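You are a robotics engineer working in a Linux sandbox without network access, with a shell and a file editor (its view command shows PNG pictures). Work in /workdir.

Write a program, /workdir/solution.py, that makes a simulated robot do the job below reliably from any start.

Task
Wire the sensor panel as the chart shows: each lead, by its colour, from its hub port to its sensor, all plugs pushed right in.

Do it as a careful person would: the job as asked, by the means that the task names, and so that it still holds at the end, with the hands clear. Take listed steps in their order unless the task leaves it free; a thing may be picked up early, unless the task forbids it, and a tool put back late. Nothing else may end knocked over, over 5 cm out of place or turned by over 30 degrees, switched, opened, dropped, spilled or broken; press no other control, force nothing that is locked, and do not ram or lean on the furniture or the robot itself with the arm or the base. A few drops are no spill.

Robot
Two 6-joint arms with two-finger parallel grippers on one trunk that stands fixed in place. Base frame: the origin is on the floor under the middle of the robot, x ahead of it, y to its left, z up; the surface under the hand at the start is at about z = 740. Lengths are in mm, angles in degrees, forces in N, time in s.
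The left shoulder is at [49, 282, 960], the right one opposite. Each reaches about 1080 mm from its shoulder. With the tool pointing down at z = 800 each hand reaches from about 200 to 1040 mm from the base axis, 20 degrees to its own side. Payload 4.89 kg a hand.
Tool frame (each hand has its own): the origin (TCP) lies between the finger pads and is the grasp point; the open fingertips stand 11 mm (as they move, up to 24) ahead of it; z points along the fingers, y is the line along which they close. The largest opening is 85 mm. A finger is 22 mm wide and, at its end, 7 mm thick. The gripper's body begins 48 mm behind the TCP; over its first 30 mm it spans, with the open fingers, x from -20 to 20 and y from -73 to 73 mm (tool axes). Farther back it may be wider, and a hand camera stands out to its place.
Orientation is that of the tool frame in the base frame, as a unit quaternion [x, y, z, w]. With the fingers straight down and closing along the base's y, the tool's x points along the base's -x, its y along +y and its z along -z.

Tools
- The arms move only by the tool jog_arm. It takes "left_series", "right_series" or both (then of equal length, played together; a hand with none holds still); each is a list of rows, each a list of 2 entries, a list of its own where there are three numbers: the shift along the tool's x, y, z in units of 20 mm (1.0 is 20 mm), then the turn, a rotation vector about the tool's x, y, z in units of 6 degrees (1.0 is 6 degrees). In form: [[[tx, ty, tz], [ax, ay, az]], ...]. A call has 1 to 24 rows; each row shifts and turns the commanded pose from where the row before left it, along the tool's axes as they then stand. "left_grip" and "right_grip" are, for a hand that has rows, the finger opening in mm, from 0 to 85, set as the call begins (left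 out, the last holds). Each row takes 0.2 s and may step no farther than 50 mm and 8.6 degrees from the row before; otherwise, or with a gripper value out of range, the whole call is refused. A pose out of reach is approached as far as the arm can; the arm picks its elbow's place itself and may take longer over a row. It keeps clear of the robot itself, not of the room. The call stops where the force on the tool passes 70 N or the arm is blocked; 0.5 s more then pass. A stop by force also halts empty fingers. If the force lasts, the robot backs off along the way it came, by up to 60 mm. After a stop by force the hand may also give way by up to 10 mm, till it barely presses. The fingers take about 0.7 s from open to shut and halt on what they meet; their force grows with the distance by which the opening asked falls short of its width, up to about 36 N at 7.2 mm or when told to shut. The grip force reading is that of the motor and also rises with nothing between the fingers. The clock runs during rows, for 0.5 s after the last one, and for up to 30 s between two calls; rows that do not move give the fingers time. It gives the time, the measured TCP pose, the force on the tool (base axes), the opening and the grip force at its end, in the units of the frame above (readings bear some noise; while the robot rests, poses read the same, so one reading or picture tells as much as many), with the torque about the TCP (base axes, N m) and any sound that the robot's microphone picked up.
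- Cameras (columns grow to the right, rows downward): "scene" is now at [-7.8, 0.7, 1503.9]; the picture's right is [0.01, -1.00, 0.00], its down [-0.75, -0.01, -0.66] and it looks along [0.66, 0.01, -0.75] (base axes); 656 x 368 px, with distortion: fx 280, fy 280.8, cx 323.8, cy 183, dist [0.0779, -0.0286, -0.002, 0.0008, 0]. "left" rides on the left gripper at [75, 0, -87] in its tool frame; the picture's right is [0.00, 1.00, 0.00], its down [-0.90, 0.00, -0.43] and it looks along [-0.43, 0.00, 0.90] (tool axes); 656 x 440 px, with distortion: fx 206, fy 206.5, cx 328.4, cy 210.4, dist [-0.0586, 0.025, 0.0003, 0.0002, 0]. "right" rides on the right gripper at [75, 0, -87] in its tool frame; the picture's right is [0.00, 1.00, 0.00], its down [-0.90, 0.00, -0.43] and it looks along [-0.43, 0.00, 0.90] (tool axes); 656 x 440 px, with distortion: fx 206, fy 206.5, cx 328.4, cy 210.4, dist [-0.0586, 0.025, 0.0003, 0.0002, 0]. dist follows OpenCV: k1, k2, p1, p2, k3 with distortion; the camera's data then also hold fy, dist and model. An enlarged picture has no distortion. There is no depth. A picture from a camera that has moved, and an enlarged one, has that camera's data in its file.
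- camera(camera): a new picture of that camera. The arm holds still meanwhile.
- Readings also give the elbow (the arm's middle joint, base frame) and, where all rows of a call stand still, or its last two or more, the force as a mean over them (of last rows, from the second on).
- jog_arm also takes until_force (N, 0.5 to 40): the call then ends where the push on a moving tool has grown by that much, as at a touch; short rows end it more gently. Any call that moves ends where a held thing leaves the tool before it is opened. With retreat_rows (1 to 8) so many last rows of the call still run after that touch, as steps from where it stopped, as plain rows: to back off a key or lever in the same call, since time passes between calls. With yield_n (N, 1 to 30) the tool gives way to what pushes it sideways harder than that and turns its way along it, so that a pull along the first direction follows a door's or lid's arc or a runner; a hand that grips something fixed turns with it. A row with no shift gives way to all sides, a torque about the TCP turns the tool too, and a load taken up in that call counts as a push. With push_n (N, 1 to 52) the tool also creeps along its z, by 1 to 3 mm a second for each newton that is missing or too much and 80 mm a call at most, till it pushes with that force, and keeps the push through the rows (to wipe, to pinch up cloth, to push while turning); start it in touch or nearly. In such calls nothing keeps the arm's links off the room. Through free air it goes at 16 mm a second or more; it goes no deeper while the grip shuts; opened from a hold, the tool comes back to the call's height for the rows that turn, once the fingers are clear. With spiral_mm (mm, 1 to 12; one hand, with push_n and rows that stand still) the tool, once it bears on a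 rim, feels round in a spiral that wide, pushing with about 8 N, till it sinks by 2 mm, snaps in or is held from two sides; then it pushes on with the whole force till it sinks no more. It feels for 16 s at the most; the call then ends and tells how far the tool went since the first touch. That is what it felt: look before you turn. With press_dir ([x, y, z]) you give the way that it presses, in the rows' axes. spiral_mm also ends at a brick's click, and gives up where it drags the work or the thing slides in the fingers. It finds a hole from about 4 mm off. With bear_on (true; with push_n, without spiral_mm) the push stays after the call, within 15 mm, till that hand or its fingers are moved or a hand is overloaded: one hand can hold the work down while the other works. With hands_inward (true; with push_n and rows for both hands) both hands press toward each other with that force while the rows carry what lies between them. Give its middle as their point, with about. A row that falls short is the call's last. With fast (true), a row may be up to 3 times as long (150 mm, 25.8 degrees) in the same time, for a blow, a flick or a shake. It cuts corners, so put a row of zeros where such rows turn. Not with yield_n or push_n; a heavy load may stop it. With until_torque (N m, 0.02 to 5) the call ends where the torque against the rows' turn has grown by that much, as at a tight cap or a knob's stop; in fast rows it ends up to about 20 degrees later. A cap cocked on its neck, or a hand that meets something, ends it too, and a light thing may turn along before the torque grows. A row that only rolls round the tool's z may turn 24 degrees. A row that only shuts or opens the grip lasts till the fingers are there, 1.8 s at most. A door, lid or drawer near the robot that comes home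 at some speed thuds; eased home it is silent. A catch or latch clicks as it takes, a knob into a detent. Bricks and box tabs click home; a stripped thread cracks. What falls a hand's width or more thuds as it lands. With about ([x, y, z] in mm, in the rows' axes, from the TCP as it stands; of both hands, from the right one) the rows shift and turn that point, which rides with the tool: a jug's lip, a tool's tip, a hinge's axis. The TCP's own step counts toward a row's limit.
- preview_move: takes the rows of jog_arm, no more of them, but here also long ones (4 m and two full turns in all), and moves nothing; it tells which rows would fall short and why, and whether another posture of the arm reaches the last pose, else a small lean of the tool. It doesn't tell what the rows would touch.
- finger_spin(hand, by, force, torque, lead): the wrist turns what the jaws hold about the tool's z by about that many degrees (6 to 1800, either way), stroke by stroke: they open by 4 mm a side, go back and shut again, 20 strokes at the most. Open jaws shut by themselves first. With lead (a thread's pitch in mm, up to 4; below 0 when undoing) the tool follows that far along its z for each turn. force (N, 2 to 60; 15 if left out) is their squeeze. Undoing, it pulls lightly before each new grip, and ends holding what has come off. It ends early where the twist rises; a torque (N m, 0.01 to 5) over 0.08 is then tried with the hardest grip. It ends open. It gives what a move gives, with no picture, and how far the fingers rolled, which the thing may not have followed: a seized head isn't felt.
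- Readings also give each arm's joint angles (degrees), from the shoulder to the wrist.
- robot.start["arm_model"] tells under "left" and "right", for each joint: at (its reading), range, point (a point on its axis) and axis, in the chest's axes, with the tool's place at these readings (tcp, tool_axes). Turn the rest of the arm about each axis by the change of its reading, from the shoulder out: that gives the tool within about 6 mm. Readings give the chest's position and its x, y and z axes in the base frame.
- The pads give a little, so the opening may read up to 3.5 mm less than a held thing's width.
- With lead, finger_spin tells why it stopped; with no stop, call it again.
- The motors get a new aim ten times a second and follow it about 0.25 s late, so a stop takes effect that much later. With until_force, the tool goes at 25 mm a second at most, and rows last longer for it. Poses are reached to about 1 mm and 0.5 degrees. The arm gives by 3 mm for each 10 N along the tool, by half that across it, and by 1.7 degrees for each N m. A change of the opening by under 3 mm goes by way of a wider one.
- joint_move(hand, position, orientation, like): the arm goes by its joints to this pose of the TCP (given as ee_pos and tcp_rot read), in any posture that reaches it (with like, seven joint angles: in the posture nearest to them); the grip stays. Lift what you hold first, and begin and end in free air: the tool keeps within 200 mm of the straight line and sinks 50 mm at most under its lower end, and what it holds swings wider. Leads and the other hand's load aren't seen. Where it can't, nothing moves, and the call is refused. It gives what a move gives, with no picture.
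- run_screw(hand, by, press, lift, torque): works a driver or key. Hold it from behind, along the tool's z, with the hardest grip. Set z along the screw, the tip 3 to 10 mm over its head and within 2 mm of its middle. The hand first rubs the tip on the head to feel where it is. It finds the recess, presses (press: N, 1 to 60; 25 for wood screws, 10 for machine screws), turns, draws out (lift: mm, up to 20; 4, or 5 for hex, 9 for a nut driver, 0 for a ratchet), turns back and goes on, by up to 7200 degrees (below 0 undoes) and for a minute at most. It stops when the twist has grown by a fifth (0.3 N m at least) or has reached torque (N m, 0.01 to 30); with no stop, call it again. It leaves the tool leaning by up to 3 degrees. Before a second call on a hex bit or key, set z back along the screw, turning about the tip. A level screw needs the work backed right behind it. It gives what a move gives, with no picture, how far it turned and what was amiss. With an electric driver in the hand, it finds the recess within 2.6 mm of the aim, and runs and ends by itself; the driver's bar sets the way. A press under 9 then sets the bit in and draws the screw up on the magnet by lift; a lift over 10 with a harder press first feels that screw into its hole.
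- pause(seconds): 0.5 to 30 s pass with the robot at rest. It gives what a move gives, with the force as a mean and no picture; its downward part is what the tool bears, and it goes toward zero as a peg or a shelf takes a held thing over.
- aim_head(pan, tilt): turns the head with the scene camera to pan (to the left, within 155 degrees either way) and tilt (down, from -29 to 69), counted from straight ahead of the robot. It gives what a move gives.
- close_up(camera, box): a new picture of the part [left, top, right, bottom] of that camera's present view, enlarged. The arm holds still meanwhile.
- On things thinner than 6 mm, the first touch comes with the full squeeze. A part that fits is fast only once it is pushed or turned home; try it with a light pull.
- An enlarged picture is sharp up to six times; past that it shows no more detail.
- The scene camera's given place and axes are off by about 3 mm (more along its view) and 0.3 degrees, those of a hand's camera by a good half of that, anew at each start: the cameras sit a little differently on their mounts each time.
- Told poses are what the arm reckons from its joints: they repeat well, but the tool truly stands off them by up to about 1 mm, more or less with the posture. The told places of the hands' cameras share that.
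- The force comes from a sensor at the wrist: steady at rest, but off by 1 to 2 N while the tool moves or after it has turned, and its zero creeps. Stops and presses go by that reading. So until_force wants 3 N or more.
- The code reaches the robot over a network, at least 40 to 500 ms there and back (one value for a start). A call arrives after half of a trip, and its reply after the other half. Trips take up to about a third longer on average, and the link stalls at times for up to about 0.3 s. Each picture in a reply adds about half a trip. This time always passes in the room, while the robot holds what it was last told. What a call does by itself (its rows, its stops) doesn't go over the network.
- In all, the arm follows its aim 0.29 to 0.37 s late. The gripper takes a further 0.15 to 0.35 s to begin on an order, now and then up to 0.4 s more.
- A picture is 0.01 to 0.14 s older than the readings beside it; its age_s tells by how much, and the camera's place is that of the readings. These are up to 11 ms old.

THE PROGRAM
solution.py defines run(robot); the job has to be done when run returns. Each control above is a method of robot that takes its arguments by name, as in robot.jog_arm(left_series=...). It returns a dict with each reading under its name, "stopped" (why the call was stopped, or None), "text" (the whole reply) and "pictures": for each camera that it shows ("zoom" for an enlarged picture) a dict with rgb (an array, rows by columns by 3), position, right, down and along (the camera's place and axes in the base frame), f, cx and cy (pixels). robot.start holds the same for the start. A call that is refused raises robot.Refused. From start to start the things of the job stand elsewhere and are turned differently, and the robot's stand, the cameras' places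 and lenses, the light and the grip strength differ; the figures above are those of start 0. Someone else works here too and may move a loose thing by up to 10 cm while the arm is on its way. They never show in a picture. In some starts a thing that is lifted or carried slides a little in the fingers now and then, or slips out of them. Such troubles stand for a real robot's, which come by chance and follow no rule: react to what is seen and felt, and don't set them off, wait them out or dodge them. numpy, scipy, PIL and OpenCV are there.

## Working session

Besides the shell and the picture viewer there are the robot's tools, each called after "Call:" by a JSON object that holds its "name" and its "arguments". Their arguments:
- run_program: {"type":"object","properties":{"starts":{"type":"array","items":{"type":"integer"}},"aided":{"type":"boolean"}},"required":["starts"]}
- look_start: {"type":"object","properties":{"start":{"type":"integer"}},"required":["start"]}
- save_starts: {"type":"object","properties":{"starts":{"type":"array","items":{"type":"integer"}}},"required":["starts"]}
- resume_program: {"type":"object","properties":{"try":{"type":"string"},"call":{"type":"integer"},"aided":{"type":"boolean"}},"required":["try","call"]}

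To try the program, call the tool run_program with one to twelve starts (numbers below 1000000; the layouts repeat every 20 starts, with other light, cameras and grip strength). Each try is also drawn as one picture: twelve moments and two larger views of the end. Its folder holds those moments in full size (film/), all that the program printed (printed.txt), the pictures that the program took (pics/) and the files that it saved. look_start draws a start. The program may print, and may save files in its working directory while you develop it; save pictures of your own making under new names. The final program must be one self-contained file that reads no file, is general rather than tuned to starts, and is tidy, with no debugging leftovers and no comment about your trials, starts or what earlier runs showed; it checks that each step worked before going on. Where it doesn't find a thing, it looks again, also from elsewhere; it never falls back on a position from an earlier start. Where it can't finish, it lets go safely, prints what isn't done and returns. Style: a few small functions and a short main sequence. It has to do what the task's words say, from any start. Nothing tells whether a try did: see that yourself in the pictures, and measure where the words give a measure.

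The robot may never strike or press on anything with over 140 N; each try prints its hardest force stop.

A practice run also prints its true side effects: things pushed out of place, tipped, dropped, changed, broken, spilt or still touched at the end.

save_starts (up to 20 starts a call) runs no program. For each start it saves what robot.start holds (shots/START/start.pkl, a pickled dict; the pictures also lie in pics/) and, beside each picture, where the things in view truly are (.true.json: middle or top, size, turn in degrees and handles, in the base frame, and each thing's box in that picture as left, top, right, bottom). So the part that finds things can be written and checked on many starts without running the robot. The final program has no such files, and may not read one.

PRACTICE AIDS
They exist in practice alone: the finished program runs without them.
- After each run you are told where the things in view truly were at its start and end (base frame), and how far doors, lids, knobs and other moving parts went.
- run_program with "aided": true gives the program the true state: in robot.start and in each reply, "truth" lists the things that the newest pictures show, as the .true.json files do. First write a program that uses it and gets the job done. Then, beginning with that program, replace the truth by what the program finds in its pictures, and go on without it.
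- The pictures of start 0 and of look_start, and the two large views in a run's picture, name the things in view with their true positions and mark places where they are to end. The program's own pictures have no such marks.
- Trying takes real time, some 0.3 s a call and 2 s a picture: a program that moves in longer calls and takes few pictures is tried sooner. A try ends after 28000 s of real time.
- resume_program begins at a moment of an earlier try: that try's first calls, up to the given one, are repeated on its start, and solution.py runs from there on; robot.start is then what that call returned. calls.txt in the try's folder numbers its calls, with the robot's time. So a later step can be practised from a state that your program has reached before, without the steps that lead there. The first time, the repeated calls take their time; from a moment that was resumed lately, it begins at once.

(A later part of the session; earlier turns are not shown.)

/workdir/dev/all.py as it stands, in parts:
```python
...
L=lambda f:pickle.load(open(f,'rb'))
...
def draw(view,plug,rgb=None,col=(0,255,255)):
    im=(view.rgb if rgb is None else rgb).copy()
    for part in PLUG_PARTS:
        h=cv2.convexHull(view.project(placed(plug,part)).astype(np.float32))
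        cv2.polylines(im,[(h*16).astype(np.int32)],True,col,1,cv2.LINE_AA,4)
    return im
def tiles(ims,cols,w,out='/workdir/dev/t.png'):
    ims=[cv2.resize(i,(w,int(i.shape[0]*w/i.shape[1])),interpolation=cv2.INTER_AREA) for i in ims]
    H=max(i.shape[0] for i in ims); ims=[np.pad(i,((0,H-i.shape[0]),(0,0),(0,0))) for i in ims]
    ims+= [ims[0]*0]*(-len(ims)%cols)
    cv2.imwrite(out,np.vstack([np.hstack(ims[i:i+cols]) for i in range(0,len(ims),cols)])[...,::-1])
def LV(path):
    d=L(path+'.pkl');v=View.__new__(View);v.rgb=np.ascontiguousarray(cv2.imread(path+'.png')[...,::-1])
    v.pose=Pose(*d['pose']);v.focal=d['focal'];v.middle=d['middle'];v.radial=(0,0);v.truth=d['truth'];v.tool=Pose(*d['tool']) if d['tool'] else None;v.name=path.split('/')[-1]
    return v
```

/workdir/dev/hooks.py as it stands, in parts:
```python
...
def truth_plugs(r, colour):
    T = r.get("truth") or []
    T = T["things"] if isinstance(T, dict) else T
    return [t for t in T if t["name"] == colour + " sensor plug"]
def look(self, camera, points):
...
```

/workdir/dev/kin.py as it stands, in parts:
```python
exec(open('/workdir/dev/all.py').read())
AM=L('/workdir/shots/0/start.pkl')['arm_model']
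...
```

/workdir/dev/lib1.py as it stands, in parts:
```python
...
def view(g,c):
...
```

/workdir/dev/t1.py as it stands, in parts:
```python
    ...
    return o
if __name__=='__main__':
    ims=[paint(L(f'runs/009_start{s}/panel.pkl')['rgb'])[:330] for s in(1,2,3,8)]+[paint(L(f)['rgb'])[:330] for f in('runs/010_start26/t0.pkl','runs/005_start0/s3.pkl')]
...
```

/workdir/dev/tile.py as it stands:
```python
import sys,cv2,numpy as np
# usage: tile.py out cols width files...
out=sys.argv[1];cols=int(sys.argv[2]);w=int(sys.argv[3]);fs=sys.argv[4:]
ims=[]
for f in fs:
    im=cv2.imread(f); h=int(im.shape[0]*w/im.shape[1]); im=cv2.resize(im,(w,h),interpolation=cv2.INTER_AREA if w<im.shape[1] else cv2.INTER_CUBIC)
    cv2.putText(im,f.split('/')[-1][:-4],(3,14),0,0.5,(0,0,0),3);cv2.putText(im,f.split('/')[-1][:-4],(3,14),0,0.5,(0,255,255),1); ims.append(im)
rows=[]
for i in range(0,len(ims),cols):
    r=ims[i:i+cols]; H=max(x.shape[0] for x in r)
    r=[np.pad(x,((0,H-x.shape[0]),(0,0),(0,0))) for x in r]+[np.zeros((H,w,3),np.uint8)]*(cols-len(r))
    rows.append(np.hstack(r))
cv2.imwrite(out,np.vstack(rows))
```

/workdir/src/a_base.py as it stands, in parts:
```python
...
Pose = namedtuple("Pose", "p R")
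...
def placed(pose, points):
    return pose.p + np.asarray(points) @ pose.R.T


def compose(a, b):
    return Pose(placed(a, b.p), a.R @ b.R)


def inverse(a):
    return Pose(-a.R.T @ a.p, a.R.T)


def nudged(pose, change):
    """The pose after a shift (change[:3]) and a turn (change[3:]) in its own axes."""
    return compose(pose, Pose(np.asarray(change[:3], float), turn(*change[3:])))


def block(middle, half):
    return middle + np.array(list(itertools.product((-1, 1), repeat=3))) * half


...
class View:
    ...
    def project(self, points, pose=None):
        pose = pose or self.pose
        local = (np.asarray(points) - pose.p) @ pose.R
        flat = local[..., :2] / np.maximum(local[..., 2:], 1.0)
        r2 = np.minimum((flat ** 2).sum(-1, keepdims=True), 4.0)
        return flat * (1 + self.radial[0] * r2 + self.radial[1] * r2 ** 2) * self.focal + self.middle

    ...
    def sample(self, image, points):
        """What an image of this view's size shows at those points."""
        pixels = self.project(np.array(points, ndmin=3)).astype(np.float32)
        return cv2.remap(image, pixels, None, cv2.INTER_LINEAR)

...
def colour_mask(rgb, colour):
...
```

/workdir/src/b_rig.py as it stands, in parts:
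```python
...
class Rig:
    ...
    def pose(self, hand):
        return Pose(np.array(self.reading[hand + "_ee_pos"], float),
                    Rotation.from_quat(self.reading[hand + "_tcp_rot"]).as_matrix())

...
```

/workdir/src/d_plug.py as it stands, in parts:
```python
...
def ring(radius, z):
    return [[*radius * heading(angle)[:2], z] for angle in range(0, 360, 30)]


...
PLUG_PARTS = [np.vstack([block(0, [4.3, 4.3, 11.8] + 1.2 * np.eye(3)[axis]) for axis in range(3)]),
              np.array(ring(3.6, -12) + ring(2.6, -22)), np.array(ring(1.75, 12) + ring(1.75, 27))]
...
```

View /workdir/dev/t.png

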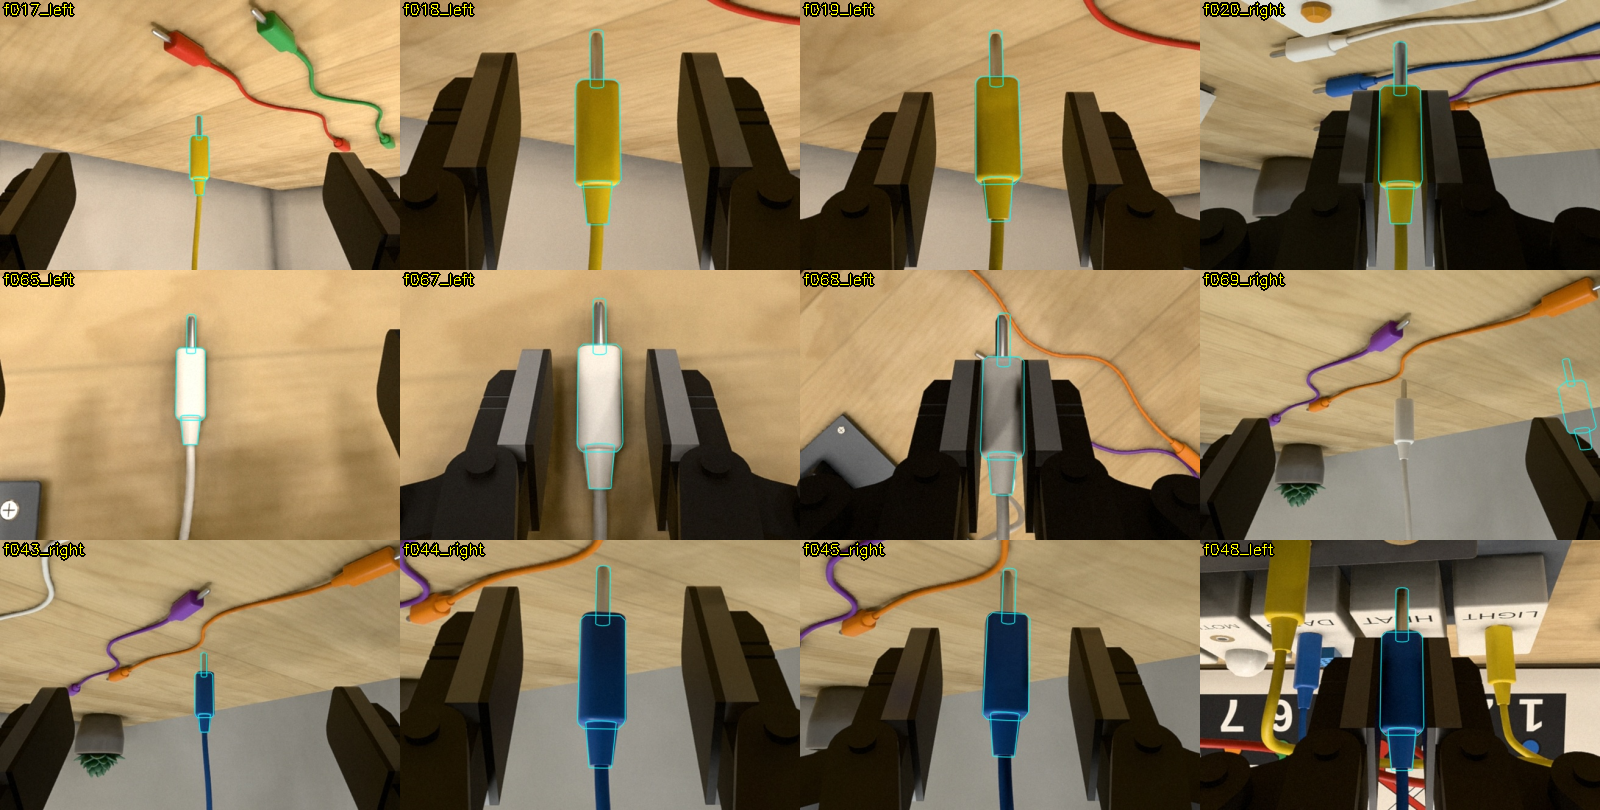

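```bash
cd /workdir && grep -h 'true tilt [0-9] ' runs/015_start0/log.txt runs/016_start0/log.txt | cut -c1-200 | awk '{print $5,$6,$(NF-3),$(NF-2),$(NF-1),$NF}' | tr '\n' ';'; echo
cat > dev/e1.py <<'EOF'
exec(open('/workdir/dev/all.py').read())
def tones(rgb):
    logs = np.log(cv2.GaussianBlur(rgb.astype(np.float32), (0, 0), 1.0) + 20)
    return logs - DAMP * logs.mean(2, keepdims=True)
DAMP=0.6;SAT=0.12;PRIOR=0.008;CW=0.3
def outline(view, plug):
    hulls = [ConvexHull(view.project(placed(plug, part)), qhull_options="QJ") for part in PLUG_PARTS]
    scale, points, normals = view.scale(plug.p), [], []
    for part, hull in zip(PLUG_PARTS, hulls):
        for (a, b), plane in zip(hull.simplices, hull.equations):
            length = np.linalg.norm(hull.points[a] - hull.points[b]) / scale
            count=int(length+0.5)
            for share in (np.arange(count)+0.5) / max(count,1):
                points.append(part[a] + share * (part[b] - part[a]))
                normals.append(plane[:2] * scale)
    points, normals = np.array(points), np.array(normals)
    outside = view.project(placed(plug, points)) + 0.4 * normals
    free = np.all([(outside @ hull.equations[:, :2].T + hull.equations[:, 2]).max(1) > 0 for hull in hulls], axis=0)
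    return points[free], normals[free]
INSIDE=np.array([[0,y,z] for y in (-3,0,3) for z in (-9,-3,3,9)],float)
def lookup(image,pixels): return cv2.remap(image,pixels.astype(np.float32),None,cv2.INTER_LINEAR,borderMode=cv2.BORDER_REPLICATE)
def white_mask(rgb):
    lab = cv2.cvtColor(cv2.GaussianBlur(rgb.astype(np.float32) / 255, (0, 0), 0.7), cv2.COLOR_RGB2Lab)
    light, chroma = lab[..., 0], np.hypot(lab[..., 1], lab[..., 2])
    return ((chroma<22)&(light>30)).astype(np.uint8)
def fit2(view, colour, guess, leeway):
    image=tones(view.rgb); mask=(white_mask(view.rgb) if colour=='white' else colour_mask(view.rgb,colour)).astype(np.float32)
    rng=np.random.default_rng(0); best=np.zeros((1,6)); leeway=np.array(leeway,float); plug=guess
    for n,step,reach in ((6000,20,1.2),(2000,2.5,0.9),(1500,1.5,0.6),(1000,1.0,0.5),(1000,0.6,0.4),(1000,0.4,0.4),(1000,0.2,0.4)):
        points,normals=outline(view,plug)
        trials=best[rng.integers(len(best),size=n)]+rng.normal(size=(n,6))*np.minimum(leeway,step*np.array([1,1,1,2,2,2]))*rng.uniform(0.3,1.3,size=(n,1))
        R=guess.R@Rotation.from_rotvec(trials[:,3:],degrees=True).as_matrix()
        pix=view.project(placed(guess,trials[:,None,:3])+np.vstack([INSIDE,points])@R.transpose(0,2,1))
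        ins,e=pix[:,:len(INSIDE)],pix[:,len(INSIDE):]
        d=np.linalg.norm(lookup(image,e+reach*normals)-lookup(image,e-reach*normals),axis=-1)
        edge=(d/(d+SAT)).mean(1); col=lookup(mask,ins).mean(1)
        score=edge+CW*col-PRIOR*((trials/leeway)**2).sum(1)
        o=np.argsort(-score)[:30]; best=trials[o]; plug=nudged(guess,best[0])
    return nudged(guess,best.mean(0)),edge[o[0]],col[o[0]]
def truth_of(v,colour,c):
    T=v.truth.get('truth') or []; T=T['things'] if isinstance(T,dict) else T
    T=[t for t in T if t['name']==colour+' sensor plug']
    if not T: return None
    t=min(T,key=lambda t:np.linalg.norm(t['centre']-c)); return t
def cases(pat='/workdir/runs/01[567]_*/f*.pkl'):
    for f in sorted(glob.glob(pat)):
        d=L(f); v=LV(f.rsplit('/',1)[0]+'/'+d['views'][-1]); v.name=f.split('/')[-2][:3]+v.name
        yield v,d
if __name__=='__main__':
    ims=[];E=[]
    for v,d in cases():
        g=Pose(*d['guess']);old=Pose(*d['plug']);lw=np.array(d['leeway'],float)
        t=truth_of(v,d['colour'],old.p)
        kind='table' if lw[0]==1.5 else 'hang' if lw[0]==10 else 'hand'
        if kind=='hang':
            if d['colour']=='white' and t and np.linalg.norm(t['centre']-g.p)>30:
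                if len(d['views'])>1: continue
                g=Pose(np.array(t['centre'])+[7,-8,5],g.R)
            g=nudged(g,[0,0,0,0,0,10]); lw=[10,10,10,3,3,1]
        t0=time.time();p,e,c=fit2(v,d['colour'],g,lw);t0=time.time()-t0
        err=lambda p:(placed(p,[0,0,2.5])-t['centre']) if t else np.zeros(3)*np.nan
        E.append((kind,d['colour'],np.linalg.norm(err(old)),np.linalg.norm(err(p)),e,c,v.name,compose(inverse(old),p).p))
        if d['colour']=='white' or np.linalg.norm(p.p-old.p)>2.5:
            ims.append(cv2.putText(draw(v,p),f'{v.name} {e:.2f} {c:.2f} err{E[-1][3]:.1f}',(5,25),0,0.8,(0,255,255),2))
    for k in ('table','hang','hand'):
        for w in (0,1):
            A=[e for e in E if e[0]==k and (e[1]=='white')==w]; a=np.array([e[2:6] for e in A],float)
            print(k,w,len(A),'old med/max',np.nanmedian(a[:,0]).round(2),np.nanmax(a[:,0]).round(1),'new',np.nanmedian(a[:,1]).round(2),np.nanmax(a[:,1]).round(1),'edge',a[:,2].min().round(2),np.median(a[:,2]).round(2),'col',a[:,3].min().round(2),'shift',np.median([e[7] for e in A],0))
    print(t0,len(ims)); tiles(ims[:24],6,270)
EOF
python3 dev/e1.py
```

```text
v018_left yellow tilt 3 yaw -55.0;v019_left yellow tilt 3 yaw -55.0;v020_left yellow tilt 3 yaw -55.0;v021_left yellow tilt 3 yaw -55.0;v018_left yellow tilt 3 yaw -55.0;v019_left yellow tilt 3 yaw -55.0;v020_left yellow tilt 3 yaw -55.0;v021_left yellow tilt 3 yaw -55.0;v022_right yellow tilt 1 yaw 150.0;v026_left yellow tilt 3 yaw -19.0;v038_left red tilt 3 yaw -58.0;v039_left red tilt 3 yaw -58.0;v040_left red tilt 3 yaw -58.0;v041_left red tilt 3 yaw -58.0;v042_right red tilt 1 yaw 150.0;v046_left red tilt 4 yaw -20.0;v058_right blue tilt 3 yaw -144.0;v059_right blue tilt 3 yaw -144.0;v060_right blue tilt 3 yaw -144.0;v061_right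 blue tilt 3 yaw -143.0;v062_right blue tilt 4 yaw -128.0;v066_left blue tilt 1 yaw 80.0;
table 0 48 old med/max 0.99 2.2 new 1.25 2.4 edge 0.69 0.76 col 0.0 shift [-0.77 -0.04  0.03]
table 1 9 old med/max 1.52 3.8 new 2.57 3.4 edge 0.54 0.66 col 1.0 shift [-0.66 -0.   -0.13]
hang 0 27 old med/max 1.6 9.5 new 5.46 12.6 edge 0.69 0.77 col 0.67 shift [-4.33 -0.1   1.2 ]
hang 1 8 old med/max 89.48 98.2 new 3.22 26.5 edge 0.18 0.38 col 1.0 shift [-28.51 -86.34 -14.4 ]
hand 0 12 old med/max 0.63 2.6 new 0.74 3.1 edge 0.7 0.75 col 0.41 shift [-0.31  0.11  0.09]
hand 1 8 old med/max 1.4 5.1 new 1.05 4.3 edge 0.62 0.65 col 1.0 shift [-0.14  0.08 -0.22]
0.24743032455444336 51
```

View /workdir/dev/t.png

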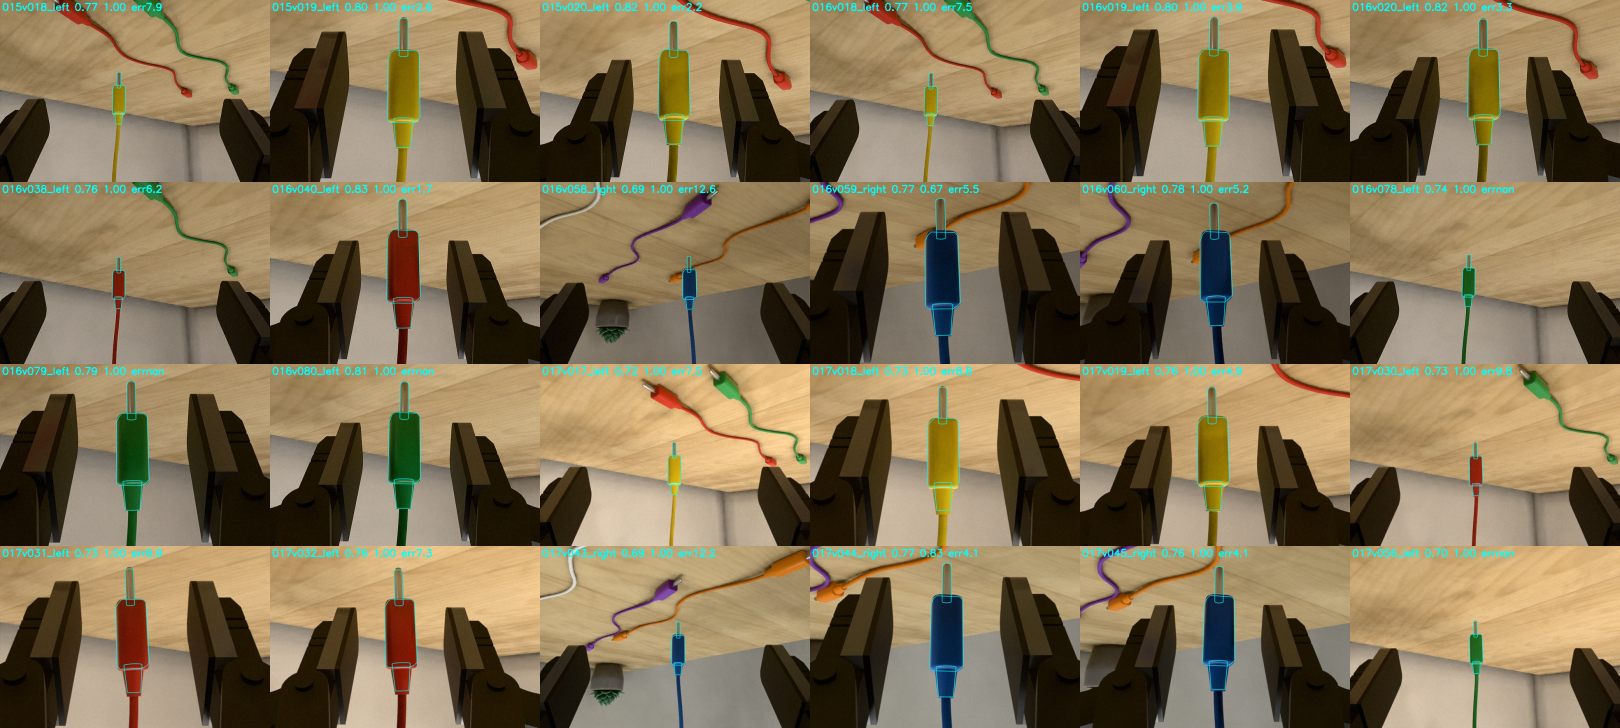

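```bash
cd /workdir && cat > dev/e2.py <<'EOF'
__name__='x'
exec(open('/workdir/dev/e1.py').read())
ims=[]
for v,d in cases():
    if v.name not in ('017v019_left','017v045_right','017v028_right','017v067_left'): continue
    old=Pose(*d['plug']);lw=np.array(d['leeway'],float);t=truth_of(v,d['colour'],old.p);print(t)
    g=nudged(Pose(*d['guess']),[0,0,0,0,0,10 if lw[0]==10 else 0]); g=Pose(np.array(t['centre'])-g.R[:,2]*2.5,g.R)
    p,e,c=fit2(v,d['colour'],g,[0.2,2,2,3,2,0.2])
    # rectified picture in the plug's y-z plane
    s=12; z,y=np.meshgrid(np.arange(32*s,-28*s,-1)/s,np.arange(-12*s,12*s)/s,indexing='ij')
    P=placed(p,np.stack([0*y,y,z],-1))
    ims.append(v.sample(v.rgb,P)); ims.append(v.sample(draw(v,p),P))
tiles(ims,8,200)
EOF
python3 dev/e2.py
```

```text
{'name': 'yellow sensor plug', 'centre': [614.0, -277.0, 800.0], 'size': [11.0, 11.0, 49.0], 'yaw': -55.0, 'tilt': 3, 'foot_top_z': [775.0, 825.0]}
{'name': 'red sensor plug', 'centre': [581.0, -259.0, 745.0], 'size': [11.0, 11.0, 49.0], 'yaw': 83.0, 'tilt': 90, 'foot_top_z': [740.0, 751.0]}
{'name': 'blue sensor plug', 'centre': [609.0, 327.0, 802.0], 'size': [11.0, 11.0, 49.0], 'yaw': -143.0, 'tilt': 4, 'foot_top_z': [777.0, 827.0]}
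{'name': 'white sensor plug', 'centre': [516.0, 253.0, 745.0], 'size': [11.0, 11.0, 49.0], 'yaw': 86.0, 'tilt': 90, 'foot_top_z': [740.0, 751.0]}
```

View /workdir/dev/t.png

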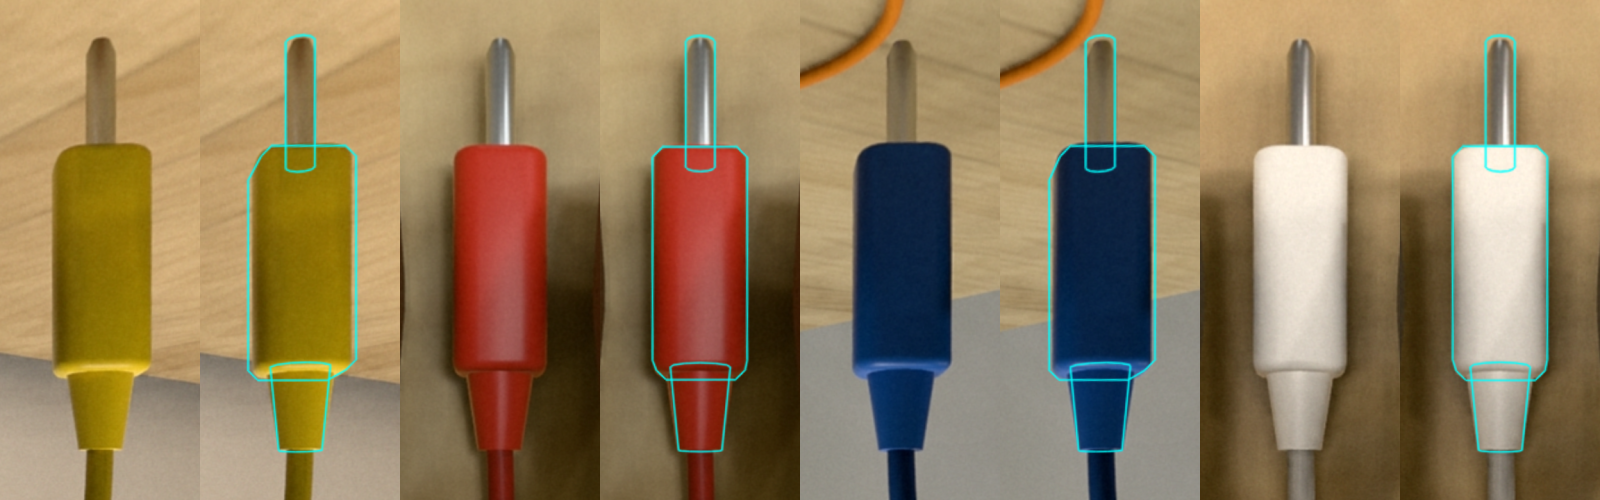

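```bash
cd /workdir && cat > dev/e3.py <<'EOF'
__name__='x'
exec(open('/workdir/dev/e1.py').read())
from multiprocessing import Pool
C=list(cases())
def model(r,h=5.5,l=13):
    ways=np.array([w for w in itertools.product((-1,0,1),repeat=3) if any(w)],float); ways/=np.linalg.norm(ways,axis=1,keepdims=True)
    body=(block(0,[h-r,h-r,l-r])[:,None]+r*ways).reshape(-1,3); body=body[ConvexHull(body).vertices]
    return [body,np.array(ring(3.8,-13)+ring(2.7,-22)),np.array(ring(1.75,12)+ring(1.75,25)+ring(0.9,27))]
def one(a):
    global PLUG_PARTS
    i,par=a; v,d=C[i]; PLUG_PARTS=model(*par)
    g=Pose(*d['guess']);old=Pose(*d['plug']);lw=np.array(d['leeway'],float)
    t=truth_of(v,d['colour'],old.p)
    kind='table' if lw[0]==1.5 else 'hang' if lw[0]==10 else 'hand'
    if not t or (kind=='hang' and d['colour']=='white') or (kind=='table' and t['tilt']<85): return None
    if kind=='hang': g=nudged(g,[0,0,0,0,0,10])
    p,e,c=fit2(v,d['colour'],g,[10,10,10,3,3,1])
    err=(placed(p,[0,0,2.5])-t['centre']); ray=p.p-v.pose.p; D=np.linalg.norm(ray)
    return kind,err@ray/D/D*100,e,np.degrees(np.arccos(-p.R[2,2]))-t['tilt']
for par in ((1.5,),(2.0,),(2.5,),(2.0,5.4)):
    with Pool(8) as P: R=[r for r in P.map(one,[(i,par) for i in range(len(C))]) if r]
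    for k in ('table','hang','hand'):
        a=np.array([r[1:] for r in R if r[0]==k]); print(par,k,len(a),'depth% mean/sd',a[:,0].mean().round(2),a[:,0].std().round(2),'edge',a[:,1].mean().round(3),'tilt err',a[:,2].mean().round(1),a[:,2].std().round(1))
EOF
nproc; OMP_NUM_THREADS=1 python3 dev/e3.py
```

```text
2Traceback (most recent call last):
  File "/workdir/dev/e3.py", line 21, in <module>
    with Pool(8) as P: R=[r for r in P.map(one,[(i,par) for i in range(len(C))]) if r]
                                     ~~~~~^^^^^^^^^^^^^^^^^^^^^^^^^^^^^^^^^^^^^^
    return self._map_async(func, iterable, mapstar, chunksize).get()
           ~~~~~~~~~~~~~~~~~~~~~~~~~~~~~~~~~~~~~~~~~~~~~~~~~~~~~~~^^
    raise self._value
    put(task)
    ~~~^^^^^^
    self._send_bytes(_ForkingPickler.dumps(obj))
                     ~~~~~~~~~~~~~~~~~~~~~^^^^^
    cls(buf, protocol).dump(obj)
    ~~~~~~~~~~~~~~~~~~~~~~~^^^^^
_pickle.PicklingError: Can't pickle <function one at 0x7fb16c132ac0>: import of module 'x' failed
```

```bash
cd /workdir && sed -i 's/    with Pool(8) as P: R=\[r for r in P.map(one,/    R=[r for r in map(one,/' dev/e3.py && time python3 dev/e3.py
```

```text
(1.5,) table 31 depth% mean/sd 0.94 0.48 edge 0.774 tilt err -0.1 0.3
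(1.5,) hang 21 depth% mean/sd 2.81 1.15 edge 0.776 tilt err -2.0 0.8
(1.5,) hand 17 depth% mean/sd 1.95 2.53 edge 0.721 tilt err 2.6 7.8
(2.0,) table 31 depth% mean/sd 0.41 0.59 edge 0.772 tilt err -0.4 0.3
(2.0,) hang 21 depth% mean/sd 2.18 1.14 edge 0.785 tilt err -2.1 0.7
(2.0,) hand 17 depth% mean/sd 1.32 2.42 edge 0.719 tilt err 2.2 7.8
(2.5,) table 31 depth% mean/sd -0.07 0.49 edge 0.769 tilt err -0.7 0.6
(2.5,) hang 21 depth% mean/sd 1.44 1.14 edge 0.789 tilt err -2.1 0.6
(2.5,) hand 17 depth% mean/sd 1.06 2.62 edge 0.716 tilt err 2.0 7.5
(2.0, 5.4) table 31 depth% mean/sd 0.11 0.54 edge 0.771 tilt err -0.5 0.3
(2.0, 5.4) hang 21 depth% mean/sd 1.71 1.08 edge 0.795 tilt err -2.1 0.7
(2.0, 5.4) hand 17 depth% mean/sd 1.14 2.49 edge 0.717 tilt err 2.1 7.6
real	0m56.317s
user	0m54.493s
sys	0m4.422s
```

```bash
cd /workdir && cat > dev/e4.py <<'EOF'
__name__='x'
exec(open('/workdir/dev/e1.py').read())
src=open('/workdir/dev/e3.py').read(); exec(src[src.index('def model'):src.index('def one')])
PLUG_PARTS=model(2.2,5.4)
ims=[]
for v,d in cases('/workdir/runs/017_*/f*.pkl'):
    lw=np.array(d['leeway'],float)
    if d['colour']!='white' or lw[0]!=10 or len(d['views'])>1: continue
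    g=Pose(*d['guess']);t=truth_of(v,'white',np.array([605,330,800.])); 
    g=nudged(Pose(np.array(t['centre'])+[7,-8,5],g.R),[0,0,0,0,0,10])
    p,e,c=fit2(v,'white',g,[10,10,10,3,3,1]); print(v.name,e,c,placed(p,[0,0,2.5])-t['centre'],v.rgb.shape,v.scale(p.p))
    x,y=v.project(t['centre']).astype(int)
    T=tones(v.rgb); G=np.sqrt((cv2.Sobel(T,-1,1,0)**2+cv2.Sobel(T,-1,0,1)**2).sum(2))/8*3; G=(255*G/(G+SAT)).astype(np.uint8)
    cr=lambda im:im[max(y-130,0):y+130,x-100:x+100]
    if len(ims)<12: ims+=[cr(v.rgb),cr(draw(v,p)),cr(np.dstack([G]*3))]
tiles(ims,6,270)
EOF
python3 dev/e4.py
```

```text
017v069_right 0.40638164 1.0 [-1.63 -1.73 -0.46] (444, 656, 3) 2.784546363476761
017v072_right 0.40244654 1.0 [-1.3  -0.74 -0.64] (444, 656, 3) 2.7840985753434433
017v075_right 0.38999385 1.0 [-1.36 -0.55 -0.66] (444, 656, 3) 2.7938179554095
017v083_right 0.40330973 1.0 [-1.13 -1.26 -0.33] (444, 656, 3) 2.9024587174364207
017v086_right 0.39897066 1.0 [-1.02 -0.79 -0.84] (444, 656, 3) 2.940906982061617
017v089_right 0.4010327 1.0 [-1.32 -1.44 -0.57] (444, 656, 3) 2.9238469232244344
017v097_right 0.20796572 1.0 [ 2.55 -7.31 25.71] (444, 656, 3) 2.9482673395768
017v100_right 0.1883161 1.0 [ 6.77 -6.38 23.01] (444, 656, 3) 2.9479467170375178
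```

View /workdir/dev/t.png

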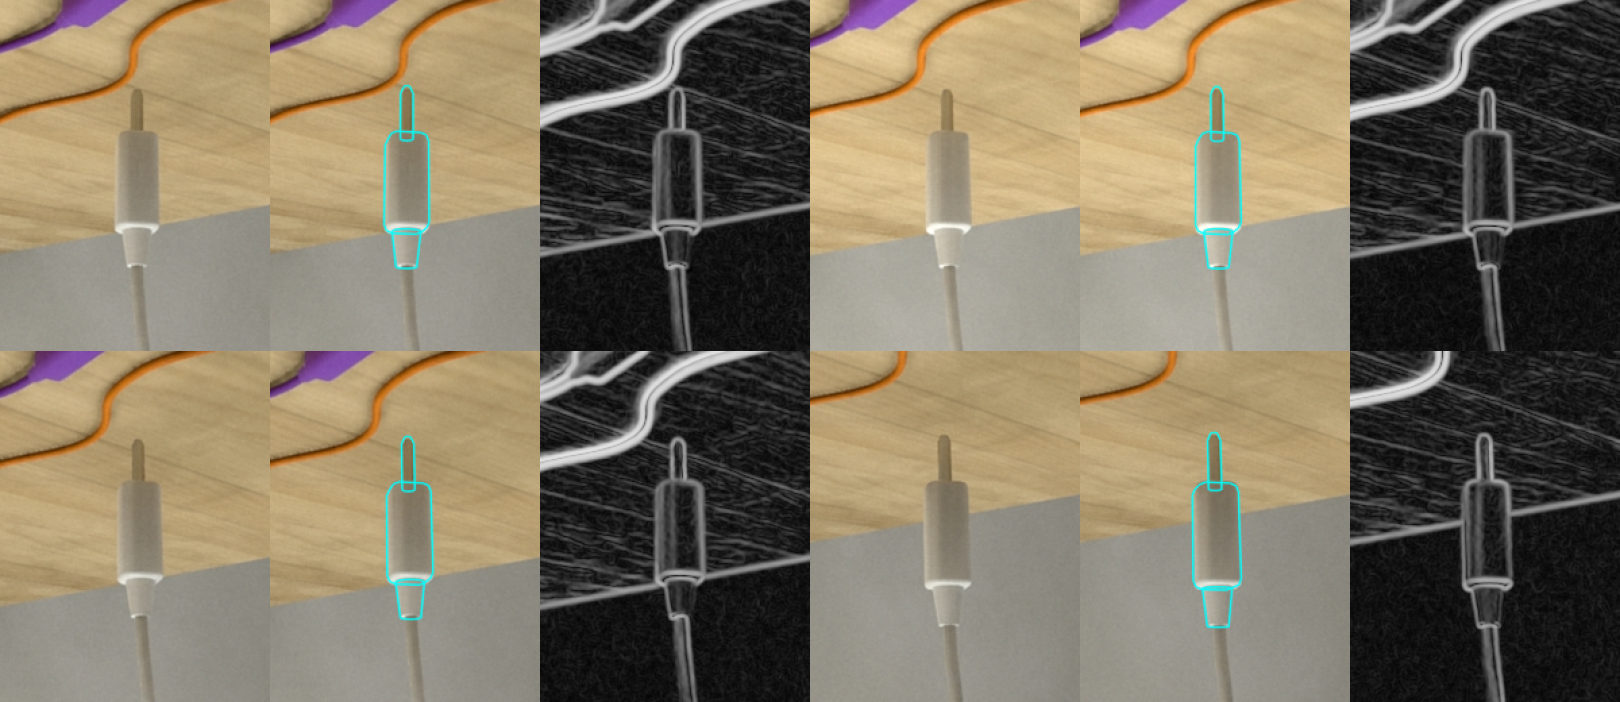

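```bash
cd /workdir && grep -v '^  File\|^    \|> let_go\|> carry\|> find\|> pick\|> take_o\|it sank and bears\|> plug_in' runs/017_start26/log.txt | cut -c1-200 | tail -22; python3 dev/tile.py dev/t.png 4 400 runs/017_start26/f079_left.jpg runs/017_start26/f082_left.jpg runs/017_start26/f093_left.jpg runs/017_start26/f095_left.jpg runs/017_start26/f096_left.jpg runs/017_start26/v097_right.png runs/017_start26/v091_scene.png runs/017_start26/v077_scene.png
```

```text
[705s c415 p91] cand [742.1 335.5 745.9] 0 0.03
[705s c415 p91] cand [754.5 180.7 745.9] 356 0.44
[705s c416 p92] cand [ 416.4 -411.5  745.9] 101 0.5
[717s c421 p93] fit v093_left white q0.90 at [740.8 334.8 746.2] moved [ 0.2 -0.   2.5] tilt 89.7 yaw 87 tool [-65.6   1.3  76.5] phi 41.5 err [ 0.3  0.7 -2.8] true tilt 90 yaw 86.0
[717s c421 p93] clutter 0.04
[722s c425 p94] fit v094_left white q0.91 at [740.6 335.  747.8] moved [ 1.6 -0.1 -0.3] tilt 89.4 yaw 87 tool [-30.    0.4  45.9] phi 41.7 err [ 0.1  0.9 -1.2] true tilt 90 yaw 86.0
[726s c429 p95] fit v095_left white q0.90 at [740.4 335.1 748.1] moved [ 0.2 -0.1 -0.2] tilt 89.3 yaw 87 tool [-4.5 -0.3 23.2] phi 42.1 err [-0.1  1.  -1. ] true tilt 90 yaw 86.0
[728s c430 p95] width 11.2 20.9
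[738s c434 p96] fit v096_left white q0.70 at [ 568.2  372.4 1025.5] moved [-0.1  0.9 -0.5] tilt 57.6 yaw 44 tool [-4.9  0.9 22.8] phi 42.3 err [0.7 0.9 0.1] true tilt 58 yaw 49.0
[750s c439 p97] fit v097_right white q0.24 at [524.3 373.5 800.7] moved [ 4.7 -4.   8.4] tilt 0.7 yaw 43 tool [-28.6  93.8  77. ] phi 41.7 err [-86.7  39.4 -23.8] true tilt 35 yaw 38.0
[757s c444 p98] fit v098_right white q0.18 at [522.4 367.5 801.8] moved [ 5.5 -3.  -1.1] tilt 1.3 yaw 41 tool [-22.2  -2.4  38.7] phi 41.7 err [-88.6  33.5 -22.7] true tilt 35 yaw 38.0
[757s c444 p98] TROUBLE the plug is not where it was
[757s c444 p98] > recover white
[769s c449 p98] > lift_clear left
[776s c454 p99] fit v099_left white q0.63 at [ 565.7  371.  1025.4] moved [-0.3 -1.3  0.4] tilt 58.2 yaw 45 tool [-4.8 -1.3 23.3] phi 43.0 err [-0.8 -0.5 -0.9] true tilt 60 yaw 46.0
[788s c459 p100] fit v100_right white q0.24 at [521.6 360.1 803.2] moved [ 2.4 -3.6  9.7] tilt 1.1 yaw 44 tool [-21.5  88.2  67.8] phi 41.8 err [-82.3  26.1 -18.3] true tilt 34 yaw 36.0
[793s c462 p101] fit v101_right white q0.18 at [519.2 352.9 804.5] moved [ 6.8 -3.6 -1.3] tilt 2.5 yaw 44 tool [-21.5  -3.5  36.9] phi 41.1 err [-84.7  18.8 -17. ] true tilt 34 yaw 36.0
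[793s c462 p101] TROUBLE the plug is not where it was
[793s c462 p101] Traceback (most recent call last):
<run_path>.Trouble: the white lead is not wired

[793s c462 p101] end 22 s cpu
```

View /workdir/dev/t.png

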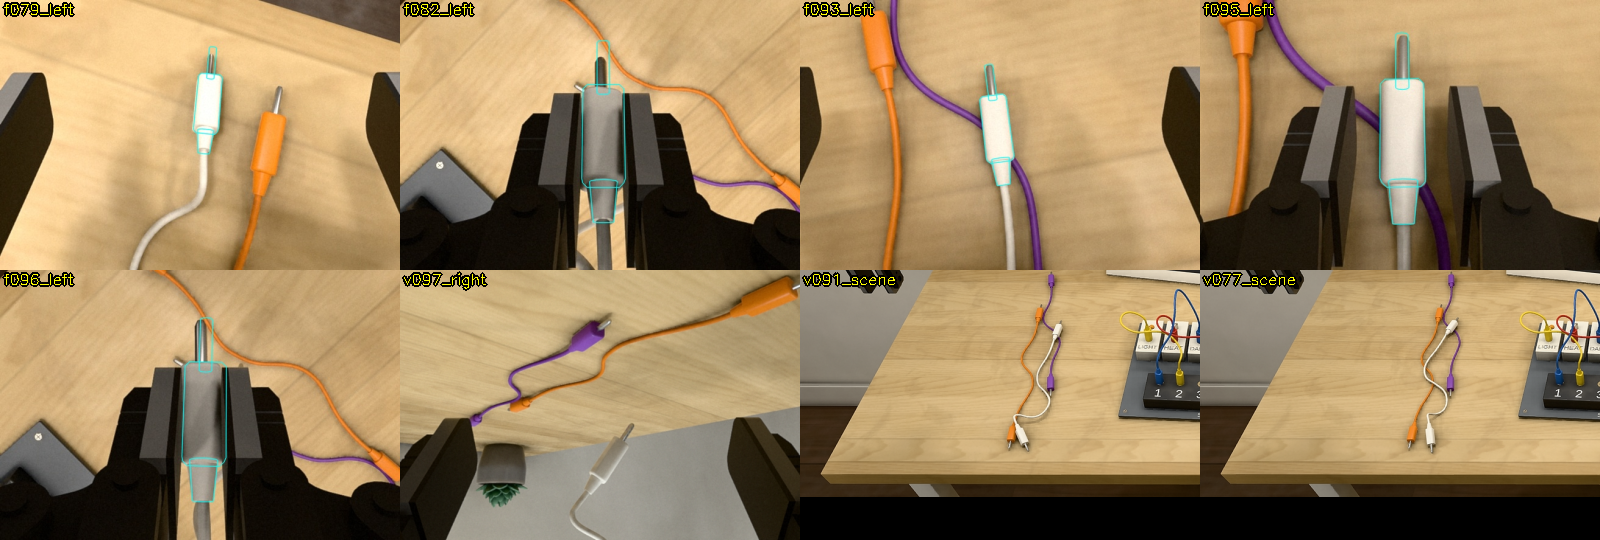

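```bash
cd /workdir
cat > dev/e5.py <<'EOF'
__name__='x'
exec(open('/workdir/dev/e1.py').read())
src=open('/workdir/dev/e3.py').read(); exec(src[src.index('def model'):src.index('def one')])
PLUG_PARTS=model(2.2,5.4)
def fit3(view, colour, guess, leeway, N=20000):
    image=tones(view.rgb); mask=(white_mask(view.rgb) if colour=='white' else colour_mask(view.rgb,colour)).astype(np.float32)
    rng=np.random.default_rng(0); best=np.zeros((1,6)); leeway=np.array(leeway,float)
    for n,step,reach in ((N,40,1.2),(4000,4,1.0),(2000,2.5,0.8),(1500,1.5,0.6),(1000,1.0,0.5),(1000,0.6,0.4),(1000,0.4,0.4),(1000,0.2,0.4)):
        points,normals=outline(view,nudged(guess,best[0]))
        if step>3: points,normals=points[::2],normals[::2]
        trials=best[rng.integers(len(best),size=n)]+rng.normal(size=(n,6))*np.minimum(leeway,step*np.array([1,1,1,2,2,2]))*rng.uniform(0.3,1.3,size=(n,1))
        trials[:len(best)]=best
        R=guess.R@Rotation.from_rotvec(trials[:,3:],degrees=True).as_matrix()
        P=lambda pts:view.project(placed(guess,trials[:,None,:3])+pts@R.transpose(0,2,1))
        e=P(points); ax=P(np.array([[0,0,-20.],[0,0,20]])); ax=(ax[:,1]-ax[:,0])@[1,1j]
        a0=view.project(placed(nudged(guess,best[0]),[[0,0,-20.],[0,0,20]])); a0=(a0[1]-a0[0])@[1,1j]
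        nc=(normals@[1,1j])*(ax/a0/abs(ax/a0))[:,None]*reach
        diff=lambda w:np.linalg.norm(lookup(image,e+np.stack([w.real,w.imag],-1))-lookup(image,e-np.stack([w.real,w.imag],-1)),axis=-1)
        d=diff(nc); dt=diff(nc*1j) if TAN else 0
        edge=(d/(d+TAN*dt+SAT)).mean(1); col=lookup(mask,P(INSIDE)).mean(1)
        score=edge+CW*col-PRIOR*((trials/leeway)**2).sum(1)
        o=np.argsort(-score)[:(100 if step>3 else 30)]; best=trials[o]
    return nudged(guess,best.mean(0)),edge[o[0]],col[o[0]]
if len(sys.argv)>1:
  for TAN,SAT in ((0,0.12),(0,0.05),(1,0.05),(2,0.03)):
    rng=np.random.default_rng(1);out=[]
    for v,d in cases('/workdir/runs/017_*/f*.pkl'):
        lw=np.array(d['leeway'],float)
        if lw[0]!=10 or len(d['views'])>1 or v.name[4:7] not in ('017','043','069','083','097','100'): continue
        g=Pose(*d['guess']);t=truth_of(v,d['colour'],np.array([605,330*np.sign(g.p[1]),800.])); c=np.array(t['centre'])
        r=[]
        for k in range(3):
            g1=nudged(Pose(c+rng.normal(size=3)*14,g.R),[0,0,0,0,0,10])
            t0=time.time();p,e,cc=fit3(v,d['colour'],g1,[15,15,15,20,20,1]);t0=time.time()-t0; r.append((round(float(np.linalg.norm(v.project(placed(p,[0,0,2.5]))-v.project(c))/v.scale(c)),1),round(float(e),2)))
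        fs=[]
        for sh in (-50,50):
            p,e,cc=fit3(v,d['colour'],nudged(Pose(c,g.R),[0,sh,10,0,0,10]),[10,10,15,20,20,1]); fs.append((round(float(e),2),round(float(cc),1)))
        print(TAN,SAT,v.name,d['colour'],r,'false',fs,round(t0,1))
EOF
python3 dev/e5.py x
```

```text
0 0.12 017v017_left yellow [(0.9, 0.75), (1.0, 0.74), (1.0, 0.75)] false [(0.74, 1.0), (0.45, 0.0)] 0.3
0 0.12 017v043_right blue [(1.1, 0.72), (1.1, 0.72), (1.1, 0.72)] false [(0.48, 0.0), (0.34, 0.0)] 0.3
0 0.12 017v069_right white [(1.0, 0.41), (1.2, 0.4), (1.1, 0.39)] false [(0.27, 0.9), (0.24, 1.0)] 0.3
0 0.12 017v083_right white [(0.7, 0.4), (1.4, 0.39), (1.6, 0.37)] false [(0.37, 0.8), (0.23, 1.0)] 0.3
0 0.12 017v097_right white [(1.7, 0.46), (1.6, 0.46), (1.5, 0.46)] false [(0.46, 1.0), (0.23, 1.0)] 0.3
0 0.12 017v100_right white [(0.7, 0.46), (0.1, 0.43), (0.7, 0.45)] false [(0.38, 0.7), (0.23, 1.0)] 0.3
0 0.05 017v017_left yellow [(0.9, 0.87), (1.1, 0.86), (0.9, 0.87)] false [(0.86, 1.0), (0.58, 0.0)] 0.3
0 0.05 017v043_right blue [(1.1, 0.85), (1.2, 0.85), (1.1, 0.85)] false [(0.6, 0.0), (0.55, 0.0)] 0.3
0 0.05 017v069_right white [(1.0, 0.61), (1.0, 0.61), (1.1, 0.61)] false [(0.42, 0.9), (0.31, 1.0)] 0.3
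0 0.05 017v083_right white [(0.7, 0.61), (1.0, 0.6), (1.2, 0.58)] false [(0.52, 0.8), (0.32, 1.0)] 0.3
0 0.05 017v097_right white [(1.6, 0.67), (1.4, 0.66), (1.6, 0.67)] false [(0.55, 1.0), (0.31, 1.0)] 0.3
0 0.05 017v100_right white [(0.7, 0.66), (0.7, 0.65), (0.8, 0.66)] false [(0.53, 0.9), (0.32, 1.0)] 0.3
1 0.05 017v017_left yellow [(1.2, 0.79), (1.2, 0.78), (1.3, 0.79)] false [(0.78, 1.0), (0.47, 0.0)] 0.3
1 0.05 017v043_right blue [(1.3, 0.76), (1.3, 0.76), (1.2, 0.76)] false [(0.75, 1.0), (0.38, 0.0)] 0.3
1 0.05 017v069_right white [(1.0, 0.55), (1.0, 0.54), (1.0, 0.54)] false [(0.37, 0.9), (0.28, 1.0)] 0.3
1 0.05 017v083_right white [(0.8, 0.53), (1.3, 0.53), (0.9, 0.53)] false [(0.23, 1.0), (0.27, 1.0)] 0.3
1 0.05 017v097_right white [(1.7, 0.61), (1.7, 0.61), (1.4, 0.59)] false [(0.33, 1.0), (0.27, 1.0)] 0.3
1 0.05 017v100_right white [(0.9, 0.6), (0.1, 0.56), (0.8, 0.59)] false [(0.38, 0.9), (0.28, 1.0)] 0.3
2 0.03 017v017_left yellow [(1.3, 0.78), (1.3, 0.76), (1.1, 0.78)] false [(0.73, 1.0), (0.45, 0.0)] 0.4
2 0.03 017v043_right blue [(1.4, 0.75), (1.3, 0.75), (1.3, 0.74)] false [(0.72, 1.0), (0.4, 0.0)] 0.3
2 0.03 017v069_right white [(1.0, 0.57), (1.0, 0.57), (1.0, 0.57)] false [(0.24, 1.0), (0.29, 1.0)] 0.3
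2 0.03 017v083_right white [(0.6, 0.57), (1.2, 0.55), (1.1, 0.56)] false [(0.24, 1.0), (0.29, 1.0)] 0.3
2 0.03 017v097_right white [(1.7, 0.63), (1.6, 0.63), (1.7, 0.63)] false [(0.24, 1.0), (0.29, 1.0)] 0.4
2 0.03 017v100_right white [(0.8, 0.61), (0.2, 0.57), (0.8, 0.62)] false [(0.24, 1.0), (0.29, 1.0)] 0.3
```

```bash
cd /workdir && cat dev/t3.py dev/t4.py; ls runs/009_start1 shots | head -60
```

```text
exec(open('/workdir/dev/all.py').read())
ims=[]
for s in range(20,28):
    T=json.load(open(f'shots/{s-20}/pics/000_scene.true.json'))['things']
    pic=L(f'runs/010_start{s}/t0.pkl');v=View(pic)
    mid=pic['tool'][0]-[0,0,79.5]
    t=time.time()
    c=lying_plugs(v,'red',mid,50,3)
    pl,q=fit_plug([v],'red',c[0],np.array([1,10,10,15,3,5.]))
    tr=[(x['centre'],x['yaw']) for x in T if x['name']=='red sensor plug']
    print(s,len(c),c[0].p,pl.p+pl.R[:,2]*2.5,round(azimuth_of(pl.R[:,2])-90,1),round(q,2),tr[:1],round(time.time()-t,2))
    ims.append(draw(v,pl)[100:290,240:450])

def tool_of(v):
    m=Pose(np.array([75,0,-87.]),np.array([[0,1,0],[-.903,0,-.43],[-.43,0,.903]]).T)
    return compose(v.pose,inverse(m))
for f,ph in [(f'runs/010_start{s}/a03.pkl',90) for s in (20,23,26)]+[('runs/005_start0/a2.pkl',45)]:
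    pic=L(f);v=View(pic);tool=tool_of(v)
    g=compose(tool,Pose(np.array([0,0,20.]),turn(0,ph,0)))
    pl,q=fit_plug([v],'red',g,np.array([4,1,4,1,10,1.]))
    l=compose(inverse(tool),pl);print(l.p,l.R[:,2],q)
    ims.append(draw(v,pl)[60:420,130:530])
tiles(ims,4,350)
exec(open('/workdir/dev/all.py').read())
ims=[]
for f,box in(('runs/010_start26/t0.pkl',(80,310,280,420)),('runs/005_start0/s3.pkl',(280,444,425,525)),('runs/005_start0/a2.pkl',(60,444,215,450)),('runs/010_start26/a03.pkl',(60,350,260,440))):
    rgb=L(f)['rgb'];m=colour_mask(rgb,'red')
    r=rgb[box[0]:box[1],box[2]:box[3]];m=m[box[0]:box[1],box[2]:box[3]]
    r=(255*(r/255.)**0.6).astype(np.uint8)
    k=350/r.shape[1]
    r=cv2.resize(r,None,fx=k,fy=k,interpolation=cv2.INTER_CUBIC);m=cv2.resize(m*255,None,fx=k,fy=k)>127
    cv2.drawContours(r,cv2.findContours(m.astype(np.uint8),cv2.RETR_LIST,cv2.CHAIN_APPROX_NONE)[0],-1,(0,255,255),1)
    ims.append(r)
tiles(ims,4,350)
runs/009_start1:
calls.txt
chart.pkl
chart.png
film
film.png
panel.pkl
panel.png
pics
printed.txt
scene.pkl
scene.png
sleft.pkl
sleft.png
solution.py
sright.pkl
sright.png

shots:
0
1
10
11
12
13
14
15
16
17
18
19
2
3
4
5
6
7
8
9
```

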